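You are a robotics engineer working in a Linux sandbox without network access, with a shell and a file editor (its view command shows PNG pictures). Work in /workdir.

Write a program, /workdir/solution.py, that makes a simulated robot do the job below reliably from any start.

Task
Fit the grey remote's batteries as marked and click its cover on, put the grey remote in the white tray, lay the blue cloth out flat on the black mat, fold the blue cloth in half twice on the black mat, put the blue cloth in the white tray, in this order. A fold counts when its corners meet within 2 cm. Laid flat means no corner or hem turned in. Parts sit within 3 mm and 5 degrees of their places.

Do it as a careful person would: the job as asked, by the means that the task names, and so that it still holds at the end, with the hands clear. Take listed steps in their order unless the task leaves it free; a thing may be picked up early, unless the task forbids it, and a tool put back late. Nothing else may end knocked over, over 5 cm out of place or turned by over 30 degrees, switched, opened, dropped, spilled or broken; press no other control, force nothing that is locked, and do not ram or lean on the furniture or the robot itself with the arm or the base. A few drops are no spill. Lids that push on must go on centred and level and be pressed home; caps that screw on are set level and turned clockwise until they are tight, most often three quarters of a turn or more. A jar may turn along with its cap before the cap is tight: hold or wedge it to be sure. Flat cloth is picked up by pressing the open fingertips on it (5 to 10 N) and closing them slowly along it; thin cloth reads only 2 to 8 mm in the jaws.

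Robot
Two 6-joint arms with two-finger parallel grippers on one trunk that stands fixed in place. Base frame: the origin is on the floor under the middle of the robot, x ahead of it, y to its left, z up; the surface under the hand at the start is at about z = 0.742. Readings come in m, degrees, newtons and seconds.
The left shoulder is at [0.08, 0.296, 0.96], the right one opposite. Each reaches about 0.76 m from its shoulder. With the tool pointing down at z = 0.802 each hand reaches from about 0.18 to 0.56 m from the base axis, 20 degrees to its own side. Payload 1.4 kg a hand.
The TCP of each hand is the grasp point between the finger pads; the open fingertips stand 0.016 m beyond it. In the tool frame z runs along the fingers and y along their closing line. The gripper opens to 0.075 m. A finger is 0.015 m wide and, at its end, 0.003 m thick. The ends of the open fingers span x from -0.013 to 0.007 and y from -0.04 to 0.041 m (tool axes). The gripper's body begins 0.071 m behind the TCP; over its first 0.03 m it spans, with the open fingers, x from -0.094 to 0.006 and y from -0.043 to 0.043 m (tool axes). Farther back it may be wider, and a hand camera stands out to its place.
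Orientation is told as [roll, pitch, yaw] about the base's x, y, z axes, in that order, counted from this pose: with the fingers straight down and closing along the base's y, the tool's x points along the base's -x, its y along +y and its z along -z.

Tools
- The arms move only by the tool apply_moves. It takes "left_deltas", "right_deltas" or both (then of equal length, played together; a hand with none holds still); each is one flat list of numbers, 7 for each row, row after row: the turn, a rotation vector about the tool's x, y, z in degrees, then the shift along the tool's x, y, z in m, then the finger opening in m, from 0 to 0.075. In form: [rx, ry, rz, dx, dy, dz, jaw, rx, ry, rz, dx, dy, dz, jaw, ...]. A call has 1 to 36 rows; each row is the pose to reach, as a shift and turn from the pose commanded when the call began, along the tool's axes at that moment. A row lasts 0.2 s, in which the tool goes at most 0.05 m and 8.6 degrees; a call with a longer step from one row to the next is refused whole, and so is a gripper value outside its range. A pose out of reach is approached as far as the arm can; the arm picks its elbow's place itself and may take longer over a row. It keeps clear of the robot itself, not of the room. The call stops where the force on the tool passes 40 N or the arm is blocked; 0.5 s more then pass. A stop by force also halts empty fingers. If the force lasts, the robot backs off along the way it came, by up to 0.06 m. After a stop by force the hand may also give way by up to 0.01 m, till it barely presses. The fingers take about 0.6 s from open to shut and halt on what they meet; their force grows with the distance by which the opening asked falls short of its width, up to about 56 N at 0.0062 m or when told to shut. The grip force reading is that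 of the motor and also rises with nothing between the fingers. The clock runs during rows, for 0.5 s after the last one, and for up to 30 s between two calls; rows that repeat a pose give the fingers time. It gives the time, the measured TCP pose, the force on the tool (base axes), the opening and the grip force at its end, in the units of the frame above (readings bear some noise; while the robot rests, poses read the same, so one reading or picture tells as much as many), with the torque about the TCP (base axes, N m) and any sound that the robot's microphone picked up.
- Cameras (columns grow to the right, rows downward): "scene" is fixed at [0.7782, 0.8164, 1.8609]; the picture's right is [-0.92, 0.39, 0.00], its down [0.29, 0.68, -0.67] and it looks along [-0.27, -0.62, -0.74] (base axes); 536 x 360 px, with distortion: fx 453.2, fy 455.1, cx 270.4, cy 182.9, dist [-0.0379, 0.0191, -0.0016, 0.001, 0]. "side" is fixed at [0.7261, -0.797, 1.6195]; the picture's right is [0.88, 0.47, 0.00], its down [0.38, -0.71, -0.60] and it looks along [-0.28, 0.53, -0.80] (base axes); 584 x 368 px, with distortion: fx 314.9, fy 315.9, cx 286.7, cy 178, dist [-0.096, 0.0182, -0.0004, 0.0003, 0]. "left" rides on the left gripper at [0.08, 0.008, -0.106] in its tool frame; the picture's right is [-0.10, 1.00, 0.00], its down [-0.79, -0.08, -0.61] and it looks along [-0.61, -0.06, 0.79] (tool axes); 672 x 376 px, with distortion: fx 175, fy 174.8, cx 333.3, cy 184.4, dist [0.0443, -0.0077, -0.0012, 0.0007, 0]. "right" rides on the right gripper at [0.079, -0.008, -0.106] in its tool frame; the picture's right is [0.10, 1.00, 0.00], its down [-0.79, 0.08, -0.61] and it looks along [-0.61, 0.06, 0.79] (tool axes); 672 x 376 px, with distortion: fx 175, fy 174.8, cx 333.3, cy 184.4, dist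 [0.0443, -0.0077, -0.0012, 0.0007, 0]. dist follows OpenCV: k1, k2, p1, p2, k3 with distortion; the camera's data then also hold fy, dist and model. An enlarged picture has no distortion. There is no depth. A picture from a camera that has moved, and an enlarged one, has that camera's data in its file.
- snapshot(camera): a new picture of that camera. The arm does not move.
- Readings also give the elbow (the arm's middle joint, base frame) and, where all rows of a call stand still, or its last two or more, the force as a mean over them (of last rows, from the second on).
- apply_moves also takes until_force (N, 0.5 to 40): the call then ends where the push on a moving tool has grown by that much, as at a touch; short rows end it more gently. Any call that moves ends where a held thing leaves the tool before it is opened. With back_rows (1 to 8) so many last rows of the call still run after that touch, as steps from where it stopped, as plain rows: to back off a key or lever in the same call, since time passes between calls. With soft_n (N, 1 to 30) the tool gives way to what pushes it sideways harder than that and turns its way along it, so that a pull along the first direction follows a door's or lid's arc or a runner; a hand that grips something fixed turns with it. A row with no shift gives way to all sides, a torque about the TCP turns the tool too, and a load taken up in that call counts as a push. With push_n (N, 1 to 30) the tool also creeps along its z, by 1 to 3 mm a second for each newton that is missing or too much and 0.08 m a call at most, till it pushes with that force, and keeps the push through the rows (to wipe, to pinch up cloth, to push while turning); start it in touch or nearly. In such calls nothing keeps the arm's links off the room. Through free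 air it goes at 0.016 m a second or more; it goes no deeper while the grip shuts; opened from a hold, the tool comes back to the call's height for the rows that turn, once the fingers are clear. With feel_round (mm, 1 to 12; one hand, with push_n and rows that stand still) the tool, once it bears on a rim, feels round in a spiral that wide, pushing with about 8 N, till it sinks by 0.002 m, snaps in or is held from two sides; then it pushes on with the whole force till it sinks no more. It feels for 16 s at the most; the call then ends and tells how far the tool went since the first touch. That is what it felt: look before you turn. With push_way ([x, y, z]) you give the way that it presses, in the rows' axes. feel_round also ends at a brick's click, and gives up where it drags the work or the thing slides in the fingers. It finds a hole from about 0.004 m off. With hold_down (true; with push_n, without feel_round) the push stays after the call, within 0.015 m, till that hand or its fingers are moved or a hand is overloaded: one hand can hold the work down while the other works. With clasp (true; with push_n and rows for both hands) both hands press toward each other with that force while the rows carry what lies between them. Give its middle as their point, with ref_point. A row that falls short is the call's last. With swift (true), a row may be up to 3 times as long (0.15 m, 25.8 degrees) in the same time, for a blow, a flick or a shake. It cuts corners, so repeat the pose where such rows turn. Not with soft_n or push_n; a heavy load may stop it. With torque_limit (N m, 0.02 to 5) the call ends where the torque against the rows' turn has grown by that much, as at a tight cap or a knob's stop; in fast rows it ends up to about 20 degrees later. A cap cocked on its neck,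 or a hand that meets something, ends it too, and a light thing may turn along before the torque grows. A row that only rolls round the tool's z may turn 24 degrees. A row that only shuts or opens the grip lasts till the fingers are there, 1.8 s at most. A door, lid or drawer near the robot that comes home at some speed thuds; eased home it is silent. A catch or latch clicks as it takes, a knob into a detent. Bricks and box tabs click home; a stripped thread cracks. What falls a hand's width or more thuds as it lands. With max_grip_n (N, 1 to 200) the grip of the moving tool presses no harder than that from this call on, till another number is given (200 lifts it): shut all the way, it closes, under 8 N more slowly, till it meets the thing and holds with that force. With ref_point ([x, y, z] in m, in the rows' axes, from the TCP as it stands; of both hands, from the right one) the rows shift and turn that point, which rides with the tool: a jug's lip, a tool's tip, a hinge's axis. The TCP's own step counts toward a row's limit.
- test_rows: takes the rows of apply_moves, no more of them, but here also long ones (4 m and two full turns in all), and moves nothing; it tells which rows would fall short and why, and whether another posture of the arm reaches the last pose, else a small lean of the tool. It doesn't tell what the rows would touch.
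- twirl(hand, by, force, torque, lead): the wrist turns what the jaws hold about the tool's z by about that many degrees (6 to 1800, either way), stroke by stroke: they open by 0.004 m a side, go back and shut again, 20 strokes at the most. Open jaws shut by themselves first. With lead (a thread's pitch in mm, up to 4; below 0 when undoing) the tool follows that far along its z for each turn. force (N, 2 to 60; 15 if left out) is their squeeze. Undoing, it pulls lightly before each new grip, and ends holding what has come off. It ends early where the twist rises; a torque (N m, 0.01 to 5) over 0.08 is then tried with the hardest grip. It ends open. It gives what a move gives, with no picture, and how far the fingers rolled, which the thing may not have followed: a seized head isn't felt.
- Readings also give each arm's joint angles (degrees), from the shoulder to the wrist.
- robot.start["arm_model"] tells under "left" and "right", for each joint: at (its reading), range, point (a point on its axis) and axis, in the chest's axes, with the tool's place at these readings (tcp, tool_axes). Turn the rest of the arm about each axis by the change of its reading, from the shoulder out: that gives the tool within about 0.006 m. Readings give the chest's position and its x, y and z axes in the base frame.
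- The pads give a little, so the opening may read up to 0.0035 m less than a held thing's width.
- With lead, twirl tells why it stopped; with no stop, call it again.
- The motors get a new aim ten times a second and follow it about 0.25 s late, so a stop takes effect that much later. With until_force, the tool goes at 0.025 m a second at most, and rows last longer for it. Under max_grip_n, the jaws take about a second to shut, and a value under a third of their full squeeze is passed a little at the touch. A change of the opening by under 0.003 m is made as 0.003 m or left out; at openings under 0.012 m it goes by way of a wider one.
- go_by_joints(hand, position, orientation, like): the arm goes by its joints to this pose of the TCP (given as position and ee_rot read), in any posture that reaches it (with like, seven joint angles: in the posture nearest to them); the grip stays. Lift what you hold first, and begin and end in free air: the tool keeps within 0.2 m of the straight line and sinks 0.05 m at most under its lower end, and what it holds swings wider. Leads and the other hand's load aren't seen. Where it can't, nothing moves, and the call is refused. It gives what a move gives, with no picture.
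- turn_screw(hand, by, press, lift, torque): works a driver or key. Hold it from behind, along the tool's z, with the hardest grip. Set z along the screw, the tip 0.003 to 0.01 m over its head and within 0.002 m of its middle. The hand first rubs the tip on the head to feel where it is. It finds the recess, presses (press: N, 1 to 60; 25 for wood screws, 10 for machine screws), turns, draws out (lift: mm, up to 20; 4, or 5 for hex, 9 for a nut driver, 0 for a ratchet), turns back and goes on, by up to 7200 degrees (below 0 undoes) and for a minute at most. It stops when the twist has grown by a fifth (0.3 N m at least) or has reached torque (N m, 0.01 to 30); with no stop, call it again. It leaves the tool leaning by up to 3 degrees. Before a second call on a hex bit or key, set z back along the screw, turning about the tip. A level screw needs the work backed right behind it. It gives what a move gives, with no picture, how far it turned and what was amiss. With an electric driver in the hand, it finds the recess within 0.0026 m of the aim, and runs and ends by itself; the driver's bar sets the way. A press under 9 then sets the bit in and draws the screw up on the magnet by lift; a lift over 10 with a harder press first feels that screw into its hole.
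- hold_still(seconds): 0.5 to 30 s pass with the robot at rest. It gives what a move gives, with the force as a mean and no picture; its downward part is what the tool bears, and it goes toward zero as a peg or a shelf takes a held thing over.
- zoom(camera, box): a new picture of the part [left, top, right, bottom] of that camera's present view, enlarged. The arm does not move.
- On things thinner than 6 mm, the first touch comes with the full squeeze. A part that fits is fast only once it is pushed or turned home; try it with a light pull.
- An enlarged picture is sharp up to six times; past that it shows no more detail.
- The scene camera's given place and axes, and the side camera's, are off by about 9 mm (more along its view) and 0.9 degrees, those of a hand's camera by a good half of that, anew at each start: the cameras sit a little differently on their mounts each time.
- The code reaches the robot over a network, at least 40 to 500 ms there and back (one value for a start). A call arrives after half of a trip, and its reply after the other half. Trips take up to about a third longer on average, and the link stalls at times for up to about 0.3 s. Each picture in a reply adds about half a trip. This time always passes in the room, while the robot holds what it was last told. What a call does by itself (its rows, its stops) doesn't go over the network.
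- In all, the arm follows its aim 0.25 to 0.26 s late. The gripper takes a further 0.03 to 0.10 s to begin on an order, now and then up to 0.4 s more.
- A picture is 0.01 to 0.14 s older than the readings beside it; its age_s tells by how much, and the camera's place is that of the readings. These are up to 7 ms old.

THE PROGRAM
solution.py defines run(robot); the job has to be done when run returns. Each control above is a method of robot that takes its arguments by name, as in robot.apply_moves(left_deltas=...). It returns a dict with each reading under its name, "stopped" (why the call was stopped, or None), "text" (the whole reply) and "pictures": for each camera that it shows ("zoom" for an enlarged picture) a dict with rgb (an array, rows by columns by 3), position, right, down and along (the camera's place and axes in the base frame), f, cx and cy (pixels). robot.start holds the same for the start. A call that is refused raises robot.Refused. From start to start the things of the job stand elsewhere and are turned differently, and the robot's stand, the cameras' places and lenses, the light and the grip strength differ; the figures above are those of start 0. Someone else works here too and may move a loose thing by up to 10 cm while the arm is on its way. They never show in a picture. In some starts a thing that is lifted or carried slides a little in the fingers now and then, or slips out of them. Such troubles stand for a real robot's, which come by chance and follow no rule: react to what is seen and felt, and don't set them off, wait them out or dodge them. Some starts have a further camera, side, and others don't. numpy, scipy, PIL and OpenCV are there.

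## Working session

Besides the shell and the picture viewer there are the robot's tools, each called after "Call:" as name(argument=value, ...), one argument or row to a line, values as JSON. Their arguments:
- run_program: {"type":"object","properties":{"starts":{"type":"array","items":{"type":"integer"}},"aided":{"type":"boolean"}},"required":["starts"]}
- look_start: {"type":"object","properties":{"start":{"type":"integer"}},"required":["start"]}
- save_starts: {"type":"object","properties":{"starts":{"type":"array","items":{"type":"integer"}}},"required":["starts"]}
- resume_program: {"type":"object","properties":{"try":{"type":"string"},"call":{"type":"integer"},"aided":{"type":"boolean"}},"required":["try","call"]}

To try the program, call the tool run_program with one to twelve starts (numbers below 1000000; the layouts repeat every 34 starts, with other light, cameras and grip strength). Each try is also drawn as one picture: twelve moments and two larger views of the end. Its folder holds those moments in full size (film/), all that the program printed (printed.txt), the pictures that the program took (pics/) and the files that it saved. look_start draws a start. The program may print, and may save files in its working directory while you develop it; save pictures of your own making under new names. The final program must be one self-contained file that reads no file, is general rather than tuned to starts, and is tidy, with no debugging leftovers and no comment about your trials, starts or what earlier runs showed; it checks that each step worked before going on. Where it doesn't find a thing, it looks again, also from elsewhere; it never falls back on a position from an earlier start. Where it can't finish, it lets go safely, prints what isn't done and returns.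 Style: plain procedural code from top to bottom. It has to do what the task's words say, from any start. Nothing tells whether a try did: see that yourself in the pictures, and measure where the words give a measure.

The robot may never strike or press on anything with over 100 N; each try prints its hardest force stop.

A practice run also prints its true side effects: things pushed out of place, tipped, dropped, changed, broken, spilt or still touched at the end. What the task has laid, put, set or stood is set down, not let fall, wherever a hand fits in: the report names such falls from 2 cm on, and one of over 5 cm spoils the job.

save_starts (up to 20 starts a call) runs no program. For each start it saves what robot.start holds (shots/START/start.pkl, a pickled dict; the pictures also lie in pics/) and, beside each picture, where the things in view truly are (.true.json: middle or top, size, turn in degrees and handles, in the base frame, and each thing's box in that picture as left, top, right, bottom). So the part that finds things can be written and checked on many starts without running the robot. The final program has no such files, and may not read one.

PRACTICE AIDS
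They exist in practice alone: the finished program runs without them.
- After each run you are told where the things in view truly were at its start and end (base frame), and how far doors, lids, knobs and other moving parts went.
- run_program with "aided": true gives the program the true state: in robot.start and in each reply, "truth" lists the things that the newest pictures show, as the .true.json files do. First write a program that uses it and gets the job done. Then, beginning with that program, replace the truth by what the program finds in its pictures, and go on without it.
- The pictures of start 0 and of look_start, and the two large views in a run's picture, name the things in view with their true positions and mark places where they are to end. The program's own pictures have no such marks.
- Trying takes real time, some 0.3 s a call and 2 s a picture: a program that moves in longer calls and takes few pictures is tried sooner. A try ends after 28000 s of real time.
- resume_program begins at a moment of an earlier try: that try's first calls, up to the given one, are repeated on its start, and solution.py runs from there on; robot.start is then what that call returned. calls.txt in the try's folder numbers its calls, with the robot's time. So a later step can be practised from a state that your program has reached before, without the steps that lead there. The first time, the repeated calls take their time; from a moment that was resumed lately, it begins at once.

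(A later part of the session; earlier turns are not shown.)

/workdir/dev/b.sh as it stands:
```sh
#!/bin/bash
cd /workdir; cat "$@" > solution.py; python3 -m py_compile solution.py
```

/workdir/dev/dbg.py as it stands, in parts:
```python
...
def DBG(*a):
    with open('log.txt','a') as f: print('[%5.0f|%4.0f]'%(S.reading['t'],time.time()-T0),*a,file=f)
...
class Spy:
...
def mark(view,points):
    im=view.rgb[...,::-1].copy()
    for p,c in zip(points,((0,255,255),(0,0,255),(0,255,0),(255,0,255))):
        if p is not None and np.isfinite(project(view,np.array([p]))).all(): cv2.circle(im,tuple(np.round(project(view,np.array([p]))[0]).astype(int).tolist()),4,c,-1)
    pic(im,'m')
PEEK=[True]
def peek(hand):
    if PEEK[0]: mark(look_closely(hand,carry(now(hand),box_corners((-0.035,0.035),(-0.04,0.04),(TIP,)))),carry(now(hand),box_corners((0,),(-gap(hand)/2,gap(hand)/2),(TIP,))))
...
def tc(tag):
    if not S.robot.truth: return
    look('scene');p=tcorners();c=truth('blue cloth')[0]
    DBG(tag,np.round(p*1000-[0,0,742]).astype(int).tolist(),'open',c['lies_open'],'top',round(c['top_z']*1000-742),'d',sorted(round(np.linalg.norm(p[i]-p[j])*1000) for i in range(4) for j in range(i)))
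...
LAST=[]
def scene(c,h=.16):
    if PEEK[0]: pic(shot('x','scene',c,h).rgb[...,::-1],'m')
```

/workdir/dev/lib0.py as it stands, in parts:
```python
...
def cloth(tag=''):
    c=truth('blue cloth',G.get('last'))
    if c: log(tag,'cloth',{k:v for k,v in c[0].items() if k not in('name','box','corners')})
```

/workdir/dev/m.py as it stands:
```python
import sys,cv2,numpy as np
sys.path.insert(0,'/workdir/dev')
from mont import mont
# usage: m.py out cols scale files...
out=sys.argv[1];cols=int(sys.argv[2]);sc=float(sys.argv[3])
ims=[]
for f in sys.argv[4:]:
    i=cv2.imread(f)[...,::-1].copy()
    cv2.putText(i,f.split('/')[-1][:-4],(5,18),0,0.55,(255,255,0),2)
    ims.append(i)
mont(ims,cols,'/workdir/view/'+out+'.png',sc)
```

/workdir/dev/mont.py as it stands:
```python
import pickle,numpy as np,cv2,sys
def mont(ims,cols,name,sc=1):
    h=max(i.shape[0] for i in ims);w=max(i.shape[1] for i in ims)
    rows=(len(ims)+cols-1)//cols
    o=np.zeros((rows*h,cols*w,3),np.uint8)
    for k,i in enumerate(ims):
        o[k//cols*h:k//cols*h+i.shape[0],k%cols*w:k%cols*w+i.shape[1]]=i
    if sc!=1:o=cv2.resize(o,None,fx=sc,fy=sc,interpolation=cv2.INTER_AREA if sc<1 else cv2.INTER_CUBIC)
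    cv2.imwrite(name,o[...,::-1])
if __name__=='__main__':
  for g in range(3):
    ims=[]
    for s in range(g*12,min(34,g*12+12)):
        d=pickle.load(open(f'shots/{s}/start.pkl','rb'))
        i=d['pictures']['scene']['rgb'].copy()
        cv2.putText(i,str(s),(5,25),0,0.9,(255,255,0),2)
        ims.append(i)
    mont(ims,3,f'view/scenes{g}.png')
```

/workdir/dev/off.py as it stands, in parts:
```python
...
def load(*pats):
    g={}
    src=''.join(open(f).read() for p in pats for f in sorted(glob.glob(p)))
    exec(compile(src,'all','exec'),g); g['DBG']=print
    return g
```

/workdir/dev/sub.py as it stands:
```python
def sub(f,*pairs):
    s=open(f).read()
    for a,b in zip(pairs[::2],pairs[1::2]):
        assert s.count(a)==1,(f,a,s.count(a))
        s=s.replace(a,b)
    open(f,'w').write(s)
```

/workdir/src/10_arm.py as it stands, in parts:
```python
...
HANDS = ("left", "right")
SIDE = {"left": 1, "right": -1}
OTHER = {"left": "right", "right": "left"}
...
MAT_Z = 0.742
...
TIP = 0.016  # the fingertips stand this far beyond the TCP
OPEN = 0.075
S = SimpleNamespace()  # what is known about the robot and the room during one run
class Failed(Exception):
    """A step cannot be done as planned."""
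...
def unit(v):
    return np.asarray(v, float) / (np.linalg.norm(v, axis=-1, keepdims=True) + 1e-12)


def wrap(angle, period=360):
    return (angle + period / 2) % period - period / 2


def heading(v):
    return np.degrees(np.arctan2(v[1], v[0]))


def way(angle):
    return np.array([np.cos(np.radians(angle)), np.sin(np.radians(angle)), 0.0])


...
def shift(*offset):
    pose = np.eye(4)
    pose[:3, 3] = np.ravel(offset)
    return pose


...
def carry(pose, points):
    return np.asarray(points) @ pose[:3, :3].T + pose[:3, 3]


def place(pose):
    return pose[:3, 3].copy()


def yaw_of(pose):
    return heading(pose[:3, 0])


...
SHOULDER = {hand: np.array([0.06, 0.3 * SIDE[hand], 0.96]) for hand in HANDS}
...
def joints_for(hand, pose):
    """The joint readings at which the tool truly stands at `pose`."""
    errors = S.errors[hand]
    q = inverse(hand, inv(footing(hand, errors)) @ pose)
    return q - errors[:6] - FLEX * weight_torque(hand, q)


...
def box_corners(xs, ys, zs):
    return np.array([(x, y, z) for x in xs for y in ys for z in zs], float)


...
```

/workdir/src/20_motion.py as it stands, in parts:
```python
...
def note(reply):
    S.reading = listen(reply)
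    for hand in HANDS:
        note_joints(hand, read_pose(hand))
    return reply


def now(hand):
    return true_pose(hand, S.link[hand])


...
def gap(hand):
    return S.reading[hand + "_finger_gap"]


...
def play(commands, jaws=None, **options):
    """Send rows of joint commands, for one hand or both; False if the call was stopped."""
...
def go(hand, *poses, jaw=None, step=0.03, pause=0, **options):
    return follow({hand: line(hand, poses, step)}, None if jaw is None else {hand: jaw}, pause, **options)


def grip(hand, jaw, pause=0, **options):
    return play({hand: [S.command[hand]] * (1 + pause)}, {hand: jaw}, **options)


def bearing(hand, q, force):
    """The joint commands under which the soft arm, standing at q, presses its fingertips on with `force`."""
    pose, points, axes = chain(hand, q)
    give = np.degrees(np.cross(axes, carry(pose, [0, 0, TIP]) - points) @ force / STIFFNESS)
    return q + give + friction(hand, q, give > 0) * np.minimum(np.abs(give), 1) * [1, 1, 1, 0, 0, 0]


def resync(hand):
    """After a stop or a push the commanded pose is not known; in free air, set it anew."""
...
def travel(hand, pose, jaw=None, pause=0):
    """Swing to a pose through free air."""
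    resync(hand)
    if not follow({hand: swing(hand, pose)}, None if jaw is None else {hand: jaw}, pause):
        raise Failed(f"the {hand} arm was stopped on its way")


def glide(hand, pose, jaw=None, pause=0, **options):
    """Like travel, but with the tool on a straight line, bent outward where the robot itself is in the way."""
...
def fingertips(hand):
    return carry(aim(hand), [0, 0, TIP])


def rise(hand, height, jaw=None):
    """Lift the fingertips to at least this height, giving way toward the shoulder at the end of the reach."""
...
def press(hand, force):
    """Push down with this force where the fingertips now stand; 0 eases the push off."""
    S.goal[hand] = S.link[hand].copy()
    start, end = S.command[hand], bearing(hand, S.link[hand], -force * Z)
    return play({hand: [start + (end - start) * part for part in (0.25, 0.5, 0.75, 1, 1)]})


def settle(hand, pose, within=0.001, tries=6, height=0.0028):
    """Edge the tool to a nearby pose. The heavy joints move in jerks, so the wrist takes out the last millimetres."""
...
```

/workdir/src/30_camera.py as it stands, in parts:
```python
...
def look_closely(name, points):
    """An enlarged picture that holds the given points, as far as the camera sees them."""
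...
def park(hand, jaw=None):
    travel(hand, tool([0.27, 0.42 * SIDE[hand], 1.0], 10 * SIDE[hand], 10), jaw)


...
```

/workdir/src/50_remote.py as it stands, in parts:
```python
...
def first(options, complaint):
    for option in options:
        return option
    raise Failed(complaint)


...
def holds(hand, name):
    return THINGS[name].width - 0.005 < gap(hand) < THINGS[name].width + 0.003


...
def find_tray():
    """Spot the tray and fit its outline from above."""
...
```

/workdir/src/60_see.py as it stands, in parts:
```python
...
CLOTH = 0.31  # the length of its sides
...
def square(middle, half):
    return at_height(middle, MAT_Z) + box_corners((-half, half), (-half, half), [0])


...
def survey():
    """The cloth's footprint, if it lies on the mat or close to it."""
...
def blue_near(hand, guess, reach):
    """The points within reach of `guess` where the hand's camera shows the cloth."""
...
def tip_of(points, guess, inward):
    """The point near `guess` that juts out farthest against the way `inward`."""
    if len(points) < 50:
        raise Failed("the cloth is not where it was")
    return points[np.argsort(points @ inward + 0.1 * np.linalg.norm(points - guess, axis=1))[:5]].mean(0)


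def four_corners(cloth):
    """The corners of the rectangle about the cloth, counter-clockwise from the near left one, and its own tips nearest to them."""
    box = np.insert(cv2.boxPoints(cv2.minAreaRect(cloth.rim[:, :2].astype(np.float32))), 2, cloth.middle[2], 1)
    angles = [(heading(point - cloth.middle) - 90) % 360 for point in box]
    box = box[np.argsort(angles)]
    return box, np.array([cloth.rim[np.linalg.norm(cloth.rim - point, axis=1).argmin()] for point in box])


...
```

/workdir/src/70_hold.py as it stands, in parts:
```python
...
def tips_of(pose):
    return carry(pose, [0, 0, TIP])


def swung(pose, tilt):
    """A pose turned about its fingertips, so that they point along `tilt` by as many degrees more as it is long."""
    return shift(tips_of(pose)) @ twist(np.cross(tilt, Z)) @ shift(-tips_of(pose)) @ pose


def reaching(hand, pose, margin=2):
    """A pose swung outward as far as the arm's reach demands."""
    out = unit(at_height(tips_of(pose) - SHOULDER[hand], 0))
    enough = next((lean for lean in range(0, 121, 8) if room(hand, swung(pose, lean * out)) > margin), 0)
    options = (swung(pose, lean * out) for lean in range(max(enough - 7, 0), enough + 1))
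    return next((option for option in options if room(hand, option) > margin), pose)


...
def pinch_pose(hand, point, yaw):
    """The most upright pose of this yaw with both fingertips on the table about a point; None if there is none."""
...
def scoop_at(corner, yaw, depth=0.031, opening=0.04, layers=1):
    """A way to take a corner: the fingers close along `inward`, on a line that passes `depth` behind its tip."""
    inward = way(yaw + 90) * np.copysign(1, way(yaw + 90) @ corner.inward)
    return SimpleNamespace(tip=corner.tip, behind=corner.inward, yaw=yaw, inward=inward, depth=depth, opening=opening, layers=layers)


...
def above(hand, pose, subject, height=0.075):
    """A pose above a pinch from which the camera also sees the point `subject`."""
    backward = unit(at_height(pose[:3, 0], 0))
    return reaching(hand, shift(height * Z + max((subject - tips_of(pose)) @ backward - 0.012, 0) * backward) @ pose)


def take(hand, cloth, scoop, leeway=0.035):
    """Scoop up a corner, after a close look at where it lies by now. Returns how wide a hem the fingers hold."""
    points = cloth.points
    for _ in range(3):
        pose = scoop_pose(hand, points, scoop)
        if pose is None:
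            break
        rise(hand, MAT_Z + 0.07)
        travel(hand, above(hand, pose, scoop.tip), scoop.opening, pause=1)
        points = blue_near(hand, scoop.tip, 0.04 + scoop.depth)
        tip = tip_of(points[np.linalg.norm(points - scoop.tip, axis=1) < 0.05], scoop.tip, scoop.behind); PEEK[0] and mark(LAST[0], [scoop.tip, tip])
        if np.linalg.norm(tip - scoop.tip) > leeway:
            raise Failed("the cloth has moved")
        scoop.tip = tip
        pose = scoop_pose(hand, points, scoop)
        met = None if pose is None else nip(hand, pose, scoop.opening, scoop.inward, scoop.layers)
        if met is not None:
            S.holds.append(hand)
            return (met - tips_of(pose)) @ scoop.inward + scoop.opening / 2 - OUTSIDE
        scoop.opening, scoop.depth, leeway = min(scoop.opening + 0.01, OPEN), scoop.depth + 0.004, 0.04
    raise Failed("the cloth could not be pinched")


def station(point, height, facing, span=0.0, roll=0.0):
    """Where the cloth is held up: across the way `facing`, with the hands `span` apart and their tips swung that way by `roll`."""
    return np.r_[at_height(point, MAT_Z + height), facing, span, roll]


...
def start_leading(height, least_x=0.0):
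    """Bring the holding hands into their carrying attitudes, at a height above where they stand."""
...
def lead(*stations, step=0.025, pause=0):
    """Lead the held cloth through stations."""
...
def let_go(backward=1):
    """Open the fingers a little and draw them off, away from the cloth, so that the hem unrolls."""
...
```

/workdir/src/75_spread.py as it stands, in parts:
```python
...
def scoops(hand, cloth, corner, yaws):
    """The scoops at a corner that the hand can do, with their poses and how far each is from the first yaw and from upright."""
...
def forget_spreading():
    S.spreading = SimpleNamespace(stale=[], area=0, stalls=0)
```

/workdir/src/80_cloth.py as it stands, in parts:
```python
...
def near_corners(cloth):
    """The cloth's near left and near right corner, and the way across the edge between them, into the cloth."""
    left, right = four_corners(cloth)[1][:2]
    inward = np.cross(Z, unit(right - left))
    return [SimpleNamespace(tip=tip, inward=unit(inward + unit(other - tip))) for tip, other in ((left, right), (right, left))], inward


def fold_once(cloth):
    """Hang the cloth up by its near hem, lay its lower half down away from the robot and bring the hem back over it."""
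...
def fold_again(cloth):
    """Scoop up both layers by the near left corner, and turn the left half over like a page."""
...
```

```bash
cd /workdir; cat > dev/calls.py <<'E'
import sys,re,pickle
for R in sys.argv[1:]:
    calls=[(int(l.split()[0]),float(l.split()[1]),l.split()[3]) for l in open(R+'/calls.txt') if l[0].isdigit()]
    out=[]
    for l in open(R+'/log.txt'):
        m=re.match(r'\[ *(\d+)\|.*SURVEY (\d+) area ([\d.]+)',l)
        if m:
            t=int(m[1]);c=max(c for c,tt,k in calls if tt<=t+.6 and k=='apply_moves');out.append('s%s:%d(%s)'%(m[2],c,m[3][1:] if m[3][0]=='0' else m[3]))
    print(R[5:],*out)
E
python3 dev/calls.py runs/086_start{0,3,4,9,12,14,18,22,23}
cat >> dev/dbg.py <<'E'
def start_number(): return int(os.getcwd().split('start')[-1])
def bench(robot,run='086'):
    S.__dict__.update(pickle.load(open('/workdir/runs/%s_start%d/stowed.pkl'%(run,start_number()),'rb')));S.robot=Spy(robot,0)
    S.link={};note(robot.start);S.unsure=set(HANDS);S.holds=[];S.dice=np.random.default_rng(0)
    S.jaw={h:min(gap(h),OPEN) for h in HANDS};S.goal={h:S.link[h].copy() for h in HANDS};S.command={h:S.motor[h].copy() for h in HANDS}
    forget_spreading()
E
cat > dev/x.py <<'E'
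P=SimpleNamespace(d2=.055,o2=.04,d3=.055,o3=.05,h=.1,t=.0015,b=5.5,b1=3,n=13)
def smooth(hand,corner,pose,depth=.05,roll=0.0,force=8):
    inward=corner.inward
    def opened_to(jaw,up=0.0):
        return reaching(hand,shift(-inward*jaw/2+up*Z)@swung(pose,-roll*inward))
    rise(hand,MAT_Z+.07)
    travel(hand,above(hand,pose,corner.tip),.004,pause=1); peek2(hand,corner.tip)
    glide(hand,opened_to(.004,.05),.004)
    go(hand,opened_to(.004,-.002),step=.01,pause=1)
    press(hand,force)
    push=bearing(hand,S.link[hand],-force*Z)-joints_for(hand,opened_to(.004))
    jaws=[*np.arange(.01,.0751,.005)]
    jaws=np.minimum(jaws,OPEN)
    play({hand:[joints_for(hand,opened_to(j))+push for j in jaws[:7]]},{hand:jaws[:7]}); peek2(hand,corner.tip)
    play({hand:[joints_for(hand,opened_to(j))+push for j in jaws[7:]]},{hand:jaws[7:]}); peek2(hand,corner.tip)
    press(hand,0)
    rise(hand,MAT_Z+.07)
    travel(hand,above(hand,pose,corner.tip),pause=1); peek2(hand,corner.tip)
def peek2(hand,p):
    mark(look_closely(hand,square(p,.04)),[])
def smooth_any(corner,depth=.05,**k):
    opts=[]
    for hand in HANDS:
        for yaw in heading(corner.inward)+np.array([90,-90]):
            pose=pinch_pose(hand,corner.tip+depth*corner.inward,wrap(yaw))
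            if pose is not None: opts.append((np.linalg.norm(corner.tip-SHOULDER[hand])+abs(wrap(yaw-heading(corner.tip-SHOULDER[hand])))/900,hand,pose))
    _,hand,pose=min(opts,key=lambda o:o[0])
    park(OTHER[hand]);smooth(hand,corner,pose,depth,**k);tc('smoothed '+hand)
@guard
def run(robot):
    bench(robot);cloth=survey();tc('now')
    box,tips=four_corners(cloth)
    for k in {22:(1,2),18:(3,0),9:(3,)}[start_number()]:
        smooth_any(SimpleNamespace(tip=box[k]+.006*unit(cloth.middle-box[k]),inward=unit(cloth.middle-box[k])),.05)
    survey()
E
dev/b.sh src/[1-9]*.py dev/dbg.py dev/x.py
```

```text
086_start0 s1:219(.26) s2:219(.21) s3:248(.19) s4:271(.25) s5:313(.91) s6:351(1.00) s7:387(.96) s8:423(.97) s9:461(.88) s10:501(.98) s11:523(.37) s12:558(.34) s13:593(.36) s14:615(.28)
086_start3 s1:228(.26) s2:228(.23) s3:258(.27) s4:299(.35) s5:338(.65) s6:360(.29) s7:399(.64) s8:449(.75) s9:485(.73) s10:523(.76) s11:545(.39) s12:584(.67) s13:622(1.00) s14:658(.96)
086_start4 s1:234(.25) s2:234(.23) s3:264(.23) s4:304(.45) s5:341(.52) s6:385(.91) s7:421(.95) s8:460(.89) s9:497(.86) s10:507(.85) s11:544(.98) s12:566(.39) s13:603(.60) s14:668(.58)
086_start9 s1:273(.28) s2:273(.18) s3:303(.25) s4:339(.49) s5:376(.75) s6:414(.96) s7:424(.96) s8:462(.98) s9:501(.95) s10:540(.98) s11:562(.39) s12:601(.97) s13:637(.98) s14:690(.94)
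086_start12 s1:234(.23) s2:234(.24) s3:262(.24) s4:301(.75) s5:338(.93) s6:376(.95) s7:416(.88) s8:454(.96) s9:490(.98) s10:529(.88) s11:567(.75) s12:604(.70) s13:643(.59) s14:665(.49)
086_start14 s1:245(.25) s2:245(.24) s3:273(.21) s4:310(.82) s5:360(.93) s6:402(.96) s7:442(.98) s8:483(1.03) s9:521(1.00) s10:558(1.01) s11:596(.97) s12:635(1.03) s21:681(.46) s22:720(.49)
086_start18 s1:250(.29) s2:250(.22) s3:279(.26) s4:316(.85) s5:352(.93) s6:389(.97) s7:427(.96) s8:464(1.00) s21:523(.26) s22:561(.49) s23:599(.99) s24:635(1.00) s25:672(1.00) s26:708(.97)
086_start22 s1:244(.20) s2:244(.29) s3:272(.25) s4:317(.61) s5:355(.90) s6:392(.90) s7:433(.96) s8:469(1.00) s17:514(.51) s23:541(.26)
086_start23 s1:242(.25) s2:242(.24) s3:270(.27) s4:308(.69) s5:345(.91) s6:381(.94) s7:419(1.02) s8:457(1.03) s9:495(.96) s10:532(.99) s11:570(.99) s12:592(.49) s13:630(.77) s14:666(.94)
```

Call:
resume_program(
  try="086_start22",
  call=474,
  aided=true,
)

```text
start 22: the program ran to its end; ended at 894 s after 43 calls; force stops 0; side effects: none; picture: runs/087_start22/film.png
truly, at the start (base frame, m): grey remote middle [0.497, 0.28, 0.751], turned -86.0 degrees; red battery middle [0.534, 0.415, 0.747], turned 0.0 degrees; red battery middle [0.373, 0.279, 0.755], turned -83.0 degrees; battery cover middle [0.367, 0.191, 0.746], turned -168.0 degrees; white tray top [0.51, -0.47, 0.744], turned -105.0 degrees; blue cloth middle [0.651, 0.352, 0.758], its own corners [[0.517, 0.35, 0.741], [0.598, 0.25, 0.741], [0.726, 0.361, 0.741], [0.595, 0.432, 0.749]], 30% lying open; black mat top [0.536, -0.08, 0.742], turned -90.0 degrees; battery rest middle [0.353, 0.277, 0.745], turned -83.0 degrees
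truly, at the end (base frame, m): grey remote middle [0.406, -0.445, 0.755], turned 75.0 degrees; red battery middle [0.387, -0.483, 0.756], turned 76.0 degrees; red battery middle [0.404, -0.488, 0.756], turned 76.0 degrees; battery cover middle [0.395, -0.485, 0.761], turned 76.0 degrees; white tray top [0.511, -0.472, 0.744], turned -104.0 degrees; blue cloth middle [0.485, -0.078, 0.744], its own corners [[0.326, 0.077, 0.743], [0.33, -0.229, 0.756], [0.64, -0.233, 0.751], [0.634, 0.072, 0.747]], 98% lying open; black mat top [0.536, -0.08, 0.742], turned -90.0 degrees; battery rest middle [0.352, 0.277, 0.745], turned -83.0 degrees; white tray middle [0.511, -0.472, 0.752], turned -104.0 degrees
```

Call:
resume_program(
  try="086_start18",
  call=469,
  aided=true,
)

```text
start 18: the program ran to its end; ended at 875 s after 43 calls; force stops 0; side effects: none; picture: runs/088_start18/film.png
truly, at the start (base frame, m): grey remote middle [0.308, 0.123, 0.751], turned -86.0 degrees; red battery middle [0.226, 0.297, 0.747], turned -169.0 degrees; red battery middle [0.195, 0.137, 0.747], turned 93.0 degrees; battery cover middle [0.214, 0.052, 0.747], turned 23.0 degrees; white tray top [0.354, -0.569, 0.744], turned -89.0 degrees; blue cloth middle [0.554, 0.18, 0.759], its own corners [[0.432, 0.194, 0.748], [0.468, 0.107, 0.741], [0.625, 0.167, 0.744], [0.522, 0.231, 0.749]], 24% lying open; black mat top [0.386, -0.18, 0.742], turned -90.0 degrees; battery rest middle [0.203, 0.22, 0.745], turned -79.0 degrees
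truly, at the end (base frame, m): grey remote middle [0.249, -0.57, 0.755], turned -88.0 degrees; red battery middle [0.257, -0.528, 0.756], turned -89.0 degrees; red battery middle [0.238, -0.528, 0.756], turned -88.0 degrees; battery cover middle [0.247, -0.528, 0.761], turned 91.0 degrees; white tray top [0.354, -0.569, 0.744], turned -89.0 degrees; blue cloth middle [0.419, -0.141, 0.744], its own corners [[0.26, 0.006, 0.744], [0.266, -0.3, 0.743], [0.579, -0.296, 0.75], [0.562, 0.0, 0.743]], 96% lying open; black mat top [0.386, -0.18, 0.742], turned -90.0 degrees; battery rest middle [0.203, 0.22, 0.745], turned -79.0 degrees; white tray middle [0.354, -0.569, 0.752], turned -89.0 degrees
```

```bash
cd /workdir; cat > dev/ll.sh <<'E'
#!/bin/bash
# ll.sh n [regex]: logs of the last n run folders
cd /workdir; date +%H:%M; for R in $(ls -dt runs/*|head -$1|tac); do echo "== $R"; grep -E "${2:-.}" $R/log.txt | grep -v -E '^ *(File|try: f)|~~|\^\^' | sed -E 's/^\[ *([0-9]+)\|[ 0-9]+\]/\1/; s/np.float(32|64)//g; s/ +/ /g; s/\.0\b//g; s/, /,/g' | cut -c1-${W:-170} | tail -${T:-60}; done
E
cat > dev/mm.sh <<'E'
#!/bin/bash
# mm.sh n glob cols scale: montage of the last n run folders
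cd /workdir; F=""; for R in $(ls -dt runs/*|head -$1|tac); do F="$F $(ls $R/$2.png 2>/dev/null| grep -v film.png | awk -F/ '{print substr($3,2) "\t" $0}' | sort | cut -f2)"; done; python3 dev/m.py a ${3:-4} ${4:-0.5} $F
E
chmod +x dev/*.sh; dev/ll.sh 2; dev/mm.sh 2 'm*' 4 0.55
```

```text
10:05
== runs/087_start22
842 SURVEY 1 area 1.00 [(0,95,4),(1,86,5),(2,86,2),(3,96,5)]
842 now [[325,86,2],[333,-211,14],[643,-220,9],[631,84,5]] open 0.96 top 16 d [297,304,306,310,419,442]
866 smoothed right [[324,85,1],[326,-221,14],[635,-224,10],[632,80,5]] open 0.97 top 15 d [304,306,308,309,429,439]
888 smoothed right [[324,85,1],[327,-221,14],[637,-225,9],[632,80,5]] open 0.98 top 15 d [305,306,308,310,428,441]
892 SURVEY 10 area 1.02 [(0,98,2),(1,89,5),(2,84,4),(3,90,6)]
== runs/088_start18
819 SURVEY 1 area 1.00 [(0,90,2),(1,179,125),(2,101,4),(3,166,8),(4,82,2),(5,93,1)]
819 now [[258,-2,3],[258,-308,1],[573,-306,9],[553,-7,1]] open 0.98 top 20 d [295,300,306,315,422,437]
843 smoothed left [[258,-1,3],[258,-308,1],[573,-306,9],[553,-6,1]] open 0.98 top 18 d [295,301,307,315,423,438]
868 smoothed right [[251,1,2],[257,-305,1],[570,-302,8],[553,-6,1]] open 0.96 top 18 d [297,302,306,313,421,439]
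873 SURVEY 10 area 0.99 [(0,89,4),(1,180,218),(2,89,6),(3,73,3),(4,93,1)]
```

View /workdir/view/a.png

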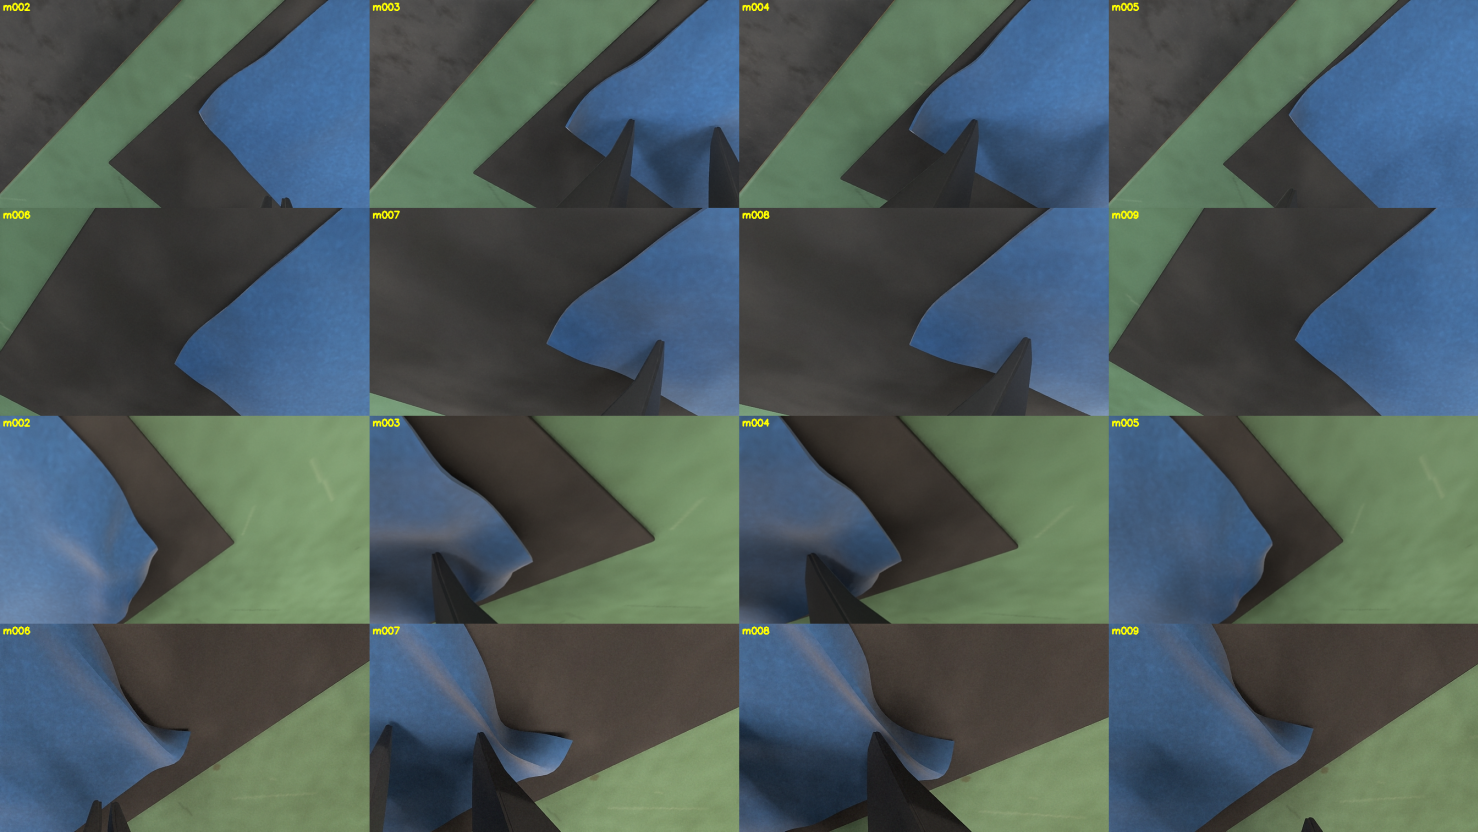

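```bash
cd /workdir
cat > dev/x.py <<'E'
P=SimpleNamespace(d2=.09,o2=.04,d3=.105,o3=.05,h=.1,t=.0015,b=5.5,b1=3,n=13)
def stow_spine(cloth):
    tray = find_tray()
    (corner,_), inward = near_corners(cloth)
    hem = take("right", cloth, scoop_at(corner, heading(inward), P.d3, P.o3, 4), 0.02); tc('taken')
    S.station = station(fingertips("right"), 0.012, heading(inward) - 90)
    lead(station(cloth.middle, 0.19, S.station[3])); tc('lifted'); scene(S.station[:3] - 0.1 * Z)
    tray = S.place["tray"]
    facing = -90 + wrap(yaw_of(tray), 180)
    middle = carry(tray, [-0.03, 0, 0])
    lead(station(middle, 0.19, facing), pause=1); tc('carried'); scene(S.station[:3] - 0.1 * Z)
    length = CLOTH / 2 - hem
    end = middle - (CLOTH / 4 - hem) * way(facing)
    lead(station(end + length * way(facing), length + 0.04, facing), station(end + length * way(facing), length + 0.012, facing)); scene(middle); tc('touch')
    lead(station(end + 0.03 * way(facing), 0.07, facing, 0, 25), station(end, 0.016, facing, 0, 25), step=0.012, pause=1); tc('placed'); scene(middle)
    let_go(); tc('off')
    rise("right", 0.9)
    park("right"); scene(middle, 0.14)
@guard
def run(robot):
    bench(robot);cloth=survey();PEEK[0]=False
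    fold_once(cloth);cloth=survey();tc('half');PEEK[0]=True
    fold_again(cloth);cloth=survey();tc('quarter');scene(cloth.middle,.12)
    stow_spine(cloth)
E
dev/b.sh src/[1-9]*.py dev/dbg.py dev/x.py
```

```text
(no output)
```

Call:
resume_program(
  try="086_start22",
  call=474,
  aided=true,
)

```text
start 22: the program ran to its end; ended at 981 s after 91 calls; force stops 0; side effects: none; picture: runs/089_start22/film.png
truly, at the start (base frame, m): grey remote middle [0.497, 0.28, 0.751], turned -86.0 degrees; red battery middle [0.534, 0.415, 0.747], turned 0.0 degrees; red battery middle [0.373, 0.279, 0.755], turned -83.0 degrees; battery cover middle [0.367, 0.191, 0.746], turned -168.0 degrees; white tray top [0.51, -0.47, 0.744], turned -105.0 degrees; blue cloth middle [0.651, 0.352, 0.758], its own corners [[0.517, 0.35, 0.741], [0.598, 0.25, 0.741], [0.726, 0.361, 0.741], [0.595, 0.432, 0.749]], 30% lying open; black mat top [0.536, -0.08, 0.742], turned -90.0 degrees; battery rest middle [0.353, 0.277, 0.745], turned -83.0 degrees
truly, at the end (base frame, m): grey remote middle [0.406, -0.445, 0.755], turned 75.0 degrees; battery cover middle [0.395, -0.485, 0.761], turned 76.0 degrees; white tray top [0.511, -0.472, 0.744], turned -104.0 degrees; blue cloth middle [0.417, -0.126, 0.749], its own corners [[0.371, -0.21, 0.747], [0.347, -0.203, 0.755], [0.344, -0.209, 0.743], [0.358, -0.064, 0.759]], 30% lying open; black mat top [0.536, -0.08, 0.742], turned -90.0 degrees; battery rest middle [0.352, 0.277, 0.745], turned -83.0 degrees
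```

```bash
cd /workdir; dev/ll.sh 1; dev/mm.sh 1 '[ms]0*' 4 0.55
```

```text
10:13
== runs/089_start22
842 SURVEY 1 area 1.00 [(0,95,4),(1,86,5),(2,86,2),(3,96,5)]
862 nip left 0.04 gap 0.0021 in -2 up -4
879 nip right 0.04 gap 0.0021 in -8 up -2
879 taken [[355,85,27],[365,-199,35],[643,-220,9],[631,84,5]] open 0.91 top 35 d [277,280,284,304,389,421]
887 span 0.258
887 hung [[319,92,341],[318,-203,355],[327,-200,45],[348,75,63]] open 0.08 top 357 d [276,280,295,310,404,416]
898 draped [[438,90,70],[438,-201,78],[345,-201,1],[375,100,12]] open 0.55 top 79 d [86,121,291,303,313,315]
898 bottom [[373,98],[349,-199]] [0.029 0.022]
903 placed [[397,99,15],[353,-192,21],[345,-201,1],[376,99,12]] open 0.49 top 27 d [21,23,292,294,302,305]
912 SURVEY 4 area 0.50 [(0,90,2),(1,94,2),(2,105,3),(3,132,6),(4,92,3)]
912 half [[385,101,11],[346,-199,15],[341,-201,1],[376,100,12]] open 0.49 top 20 d [9,15,300,302,303,305]
939 nip right 0.04 gap 0.0018 in 3 up -3
939 taken [[401,108,9],[345,-194,15],[341,-201,1],[394,104,10]] open 0.47 top 45 d [8,16,302,307,310,315]
939 hem 0.035
948 placed [[372,-202,5],[344,-194,15],[341,-201,1],[355,-56,17]] open 0.3 top 40 d [16,31,31,138,147,147]
957 SURVEY 10 area 0.29 [(0,89,1),(1,118,2),(2,108,2),(3,114,2),(4,93,3)]
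957 quarter [[368,-202,5],[344,-195,13],[341,-201,1],[355,-56,17]] open 0.3 top 30 d [14,26,27,139,147,147]
966 search tray [ 0.514 -0.46 0.74 ] 164 0.74
974 tray [ 0.5093 -0.465 0.7406] 165.6664146711389 0.7086092715231788
980 Traceback (most recent call last):
 stow_spine(cloth)
 hem = take("right",cloth,scoop_at(corner,heading(inward),P.d3,P.o3,4),0.02); tc('taken')
 raise Failed("the cloth has moved")
<run_path>.Failed: the cloth has moved
```

View /workdir/view/a.png

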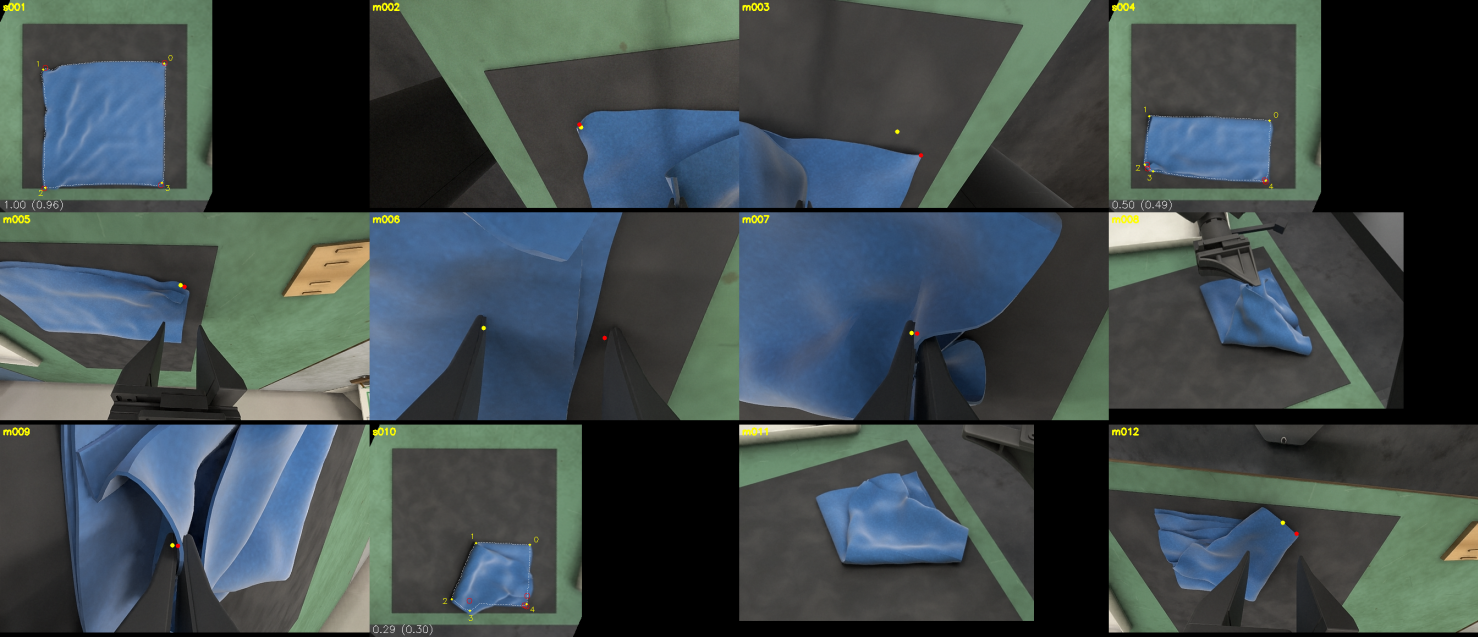

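```bash
cd /workdir
cat > dev/x1.py <<'E'
def arc(start, end, height, rolls, count=14):
    """Stations on an arch from one station to another."""
    rows = []
    for angle in np.linspace(0, 180, count + 1)[1:]:
        row = start + (end - start) * (1 - np.cos(np.radians(angle))) / 2
        rows.append(np.r_[row[:3] + height * np.sin(np.radians(angle)) * Z, row[3:5], np.interp(angle, np.linspace(0, 180, len(rolls)), rolls)])
    return rows

def fold_once(cloth):
    """Take the two far corners, and turn the far half over onto the near one."""
    tips = four_corners(cloth)[1]
    near, far = dict(zip(HANDS, tips[:2])), dict(zip(HANDS, tips[:1:-1]))
    facing = heading(far["left"] - far["right"]) - 90
    hems, insets = {}, {}
    for hand in HANDS:
        corner = SimpleNamespace(tip=far[hand], inward=-way(facing + 45 * SIDE[hand]))
        scoop = first(scoops(hand, cloth, corner, facing - SIDE[hand] * np.array([90, 80, 70, 60, 45])), "a far corner is out of reach")[0]
        take(hand, cloth, scoop)
        hems[hand], insets[hand] = (scoop.tip - scoop.met) @ way(facing), (scoop.tip - scoop.met) @ way(facing + 90)
        DBG('  ',hand,round(scoop.yaw),round(hems[hand],3),round(insets[hand],3))
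    tc('taken')
    start_leading(0.03)
    def target():
        left, right = (near[hand] + (hems[hand] + P.k1) * way(facing) - insets[hand] * way(facing + 90) for hand in HANDS)
        return station((left + right) / 2, 0.008, heading(left - right) - 90, np.linalg.norm(left - right), 40)
    lead(*arc(S.station, target() + [0.04, 0, 0.045, 0, 0, -40], 0.065, (0, 0)), step=0.02, pause=1); tc('over')
    for hand in HANDS:
        near[hand] = tip_of(blue_near(hand, near[hand], 0.04), near[hand], way(facing - SIDE[hand] * 45)); mark(LAST[0], [near[hand]])
    lead(target() + [0, 0, 0.022, 0, 0, 0], target(), step=0.012, pause=1); tc('placed'); peek('left'); peek('right')
    let_go()

def fingers(hand):
    return carry(now(hand), box_corners((0,), (-gap(hand) / 2 - .0015, gap(hand) / 2 + .0015), (TIP,)))
def nip(hand, pose, opening, inward=np.zeros(3), layers=1):
    def closed_to(jaw, up=0.0):
        roll = np.degrees(np.arctan(P.t * (layers - 1) / max(jaw + 0.003, 0.012)))
        return reaching(hand, shift(inward * (opening - jaw) / 2 + up * Z) @ swung(pose, roll * inward))
    log=[]
    def rec():
        f=fingers(hand);f=f[np.argsort(f@inward)];log.append('%.0f/%.0f dz%.1f'%(*((f-tips_of(pose))@inward*1000),(f[1,2]-f[0,2])*1000))
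    glide(hand, closed_to(opening, 0.06), opening)
    go(hand, closed_to(opening, 0.012), step=0.012, pause=1)
    settle(hand, closed_to(opening, 0.012), 0.002, 2, 0.004)
    if np.linalg.norm((tips_of(now(hand)) - tips_of(pose))[:2]) > 0.012:
        raise Failed(f"the {hand} hand cannot get at the cloth")
    go(hand, closed_to(opening, -0.003), step=0.005, pause=1); rec()
    press(hand, 8); rec(); layers>1 and peek(hand)
    push = bearing(hand, S.link[hand], (P.b if layers > 1 else P.b1) * inward - 8 * Z) - joints_for(hand, closed_to(opening))
    for jaws in np.array_split([*np.arange(opening - 0.005, 0.008, -0.005), 0],3):
        play({hand: [joints_for(hand, closed_to(jaw)) + push for jaw in jaws]}, {hand: jaws}, max_grip_n=200); rec(); layers>1 and peek(hand)
    grip(hand, 0, max_grip_n=45)
    met = tips_of(now(hand))
    press(hand, 0)
    go(hand, closed_to(0, 0.012), step=0.006)
    resync(hand); peek(hand); DBG('  nip', hand, opening, 'gap', gap(hand), *log)
    return met if gap(hand) > 0.0008 else None
E
python3 - <<'E'
import sys;sys.path.insert(0,'dev')
from sub import sub
sub('src/70_hold.py',"            S.holds.append(hand)\n            return (met","            S.holds.append(hand); scoop.met = met\n            return (met")
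sub('dev/x.py',"d2=.09,","k1=-.002,d2=.078,","bench(robot);cloth=survey();PEEK[0]=False","bench(robot);cloth=survey()","P.t","P.t") if False else None
s=open('dev/x.py').read().replace("d2=.09,","k1=-.002,d2=.078,").replace(";PEEK[0]=False","").replace("t=.0015","t=.0022")
open('dev/x.py','w').write(s)
E
dev/b.sh src/[1-9]*.py dev/dbg.py dev/x1.py dev/x.py
```

```text
(no output)
```

Call:
resume_program(
  try="086_start22",
  call=474,
  aided=true,
)

```text
start 22: the program ran to its end; ended at 984 s after 104 calls; force stops 0; side effects: none; picture: runs/090_start22/film.png
truly, at the start (base frame, m): grey remote middle [0.497, 0.28, 0.751], turned -86.0 degrees; red battery middle [0.534, 0.415, 0.747], turned 0.0 degrees; red battery middle [0.373, 0.279, 0.755], turned -83.0 degrees; battery cover middle [0.367, 0.191, 0.746], turned -168.0 degrees; white tray top [0.51, -0.47, 0.744], turned -105.0 degrees; blue cloth middle [0.651, 0.352, 0.758], its own corners [[0.517, 0.35, 0.741], [0.598, 0.25, 0.741], [0.726, 0.361, 0.741], [0.595, 0.432, 0.749]], 30% lying open; black mat top [0.536, -0.08, 0.742], turned -90.0 degrees; battery rest middle [0.353, 0.277, 0.745], turned -83.0 degrees
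truly, at the end (base frame, m): grey remote middle [0.406, -0.445, 0.755], turned 75.0 degrees; battery cover middle [0.395, -0.485, 0.761], turned 76.0 degrees; white tray top [0.511, -0.472, 0.744], turned -104.0 degrees; blue cloth middle [0.391, -0.13, 0.752], its own corners [[0.296, -0.059, 0.741], [0.338, -0.222, 0.752], [0.366, -0.213, 0.76], [0.383, -0.206, 0.756]], 26% lying open; black mat top [0.536, -0.08, 0.742], turned -90.0 degrees; battery rest middle [0.352, 0.277, 0.745], turned -83.0 degrees
```

```bash
cd /workdir; dev/ll.sh 1; dev/mm.sh 1 '[ms]0*' 5 0.5
```

```text
10:23
== runs/090_start22
842 SURVEY 1 area 1.00 [(0,95,4),(1,86,5),(2,86,2),(3,96,5)]
866 nip left 0.04 gap 0.0023 -19/24 dz0.5 -18/25 dz0.9 0/28 dz1.4 10/27 dz1 20/25 dz0.2
866 left -77 0.03 0.028
888 nip right 0.04 gap 0.0018 -20/23 dz0.3 -20/23 dz0.8 -4/24 dz1 7/24 dz0.8 18/23 dz0.2
888 right 73 0.021 -0.028
888 taken [[333,91,1],[336,-213,14],[619,-201,31],[602,66,21]] open 0.91 top 42 d [268,271,284,304,385,411]
896 over [[338,96,1],[336,-213,14],[398,-186,68],[400,68,60]] open 0.43 top 81 d [87,90,254,292,296,309]
901 placed [[338,96,1],[334,-215,8],[344,-181,28],[366,75,14]] open 0.43 top 29 d [37,41,257,278,292,311]
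911 SURVEY 10 area 0.44 [(0,90,1),(1,92,3),(2,97,3),(3,99,3)]
911 half [[338,95,1],[334,-215,8],[365,-208,20],[337,56,17]] open 0.44 top 27 d [34,42,266,271,305,310]
933 >> 68 left tool
943 nip right 0.04 gap 0.0018 -21/22 dz2.2 -21/22 dz2.2 -4/24 dz2.4 0/17 dz1.3 17/22 dz0.7
943 taken [[340,93,3],[335,-214,11],[365,-203,19],[350,37,24]] open 0.42 top 44 d [33,61,241,252,298,307]
943 hem 0.034
952 placed [[294,-51,-1],[335,-214,11],[365,-206,14],[382,-198,9]] open 0.26 top 41 d [19,31,50,169,171,172]
961 SURVEY 19 area 0.26 [(0,96,1),(1,101,4),(2,127,4),(3,93,1),(4,130,5),(5,111,5)]
961 quarter [[293,-51,-1],[335,-214,10],[363,-205,18],[380,-198,14]] open 0.26 top 41 d [19,30,48,169,170,171]
969 search tray [ 0.514 -0.46 0.74 ] 164 0.75
978 tray [ 0.509 -0.4649 0.7406] 165.6851352441004 0.7516556291390728
984 Traceback (most recent call last):
 stow_spine(cloth)
 hem = take("right",cloth,scoop_at(corner,heading(inward),P.d3,P.o3,4),0.02); tc('taken')
 raise Failed("the cloth has moved")
<run_path>.Failed: the cloth has moved
```

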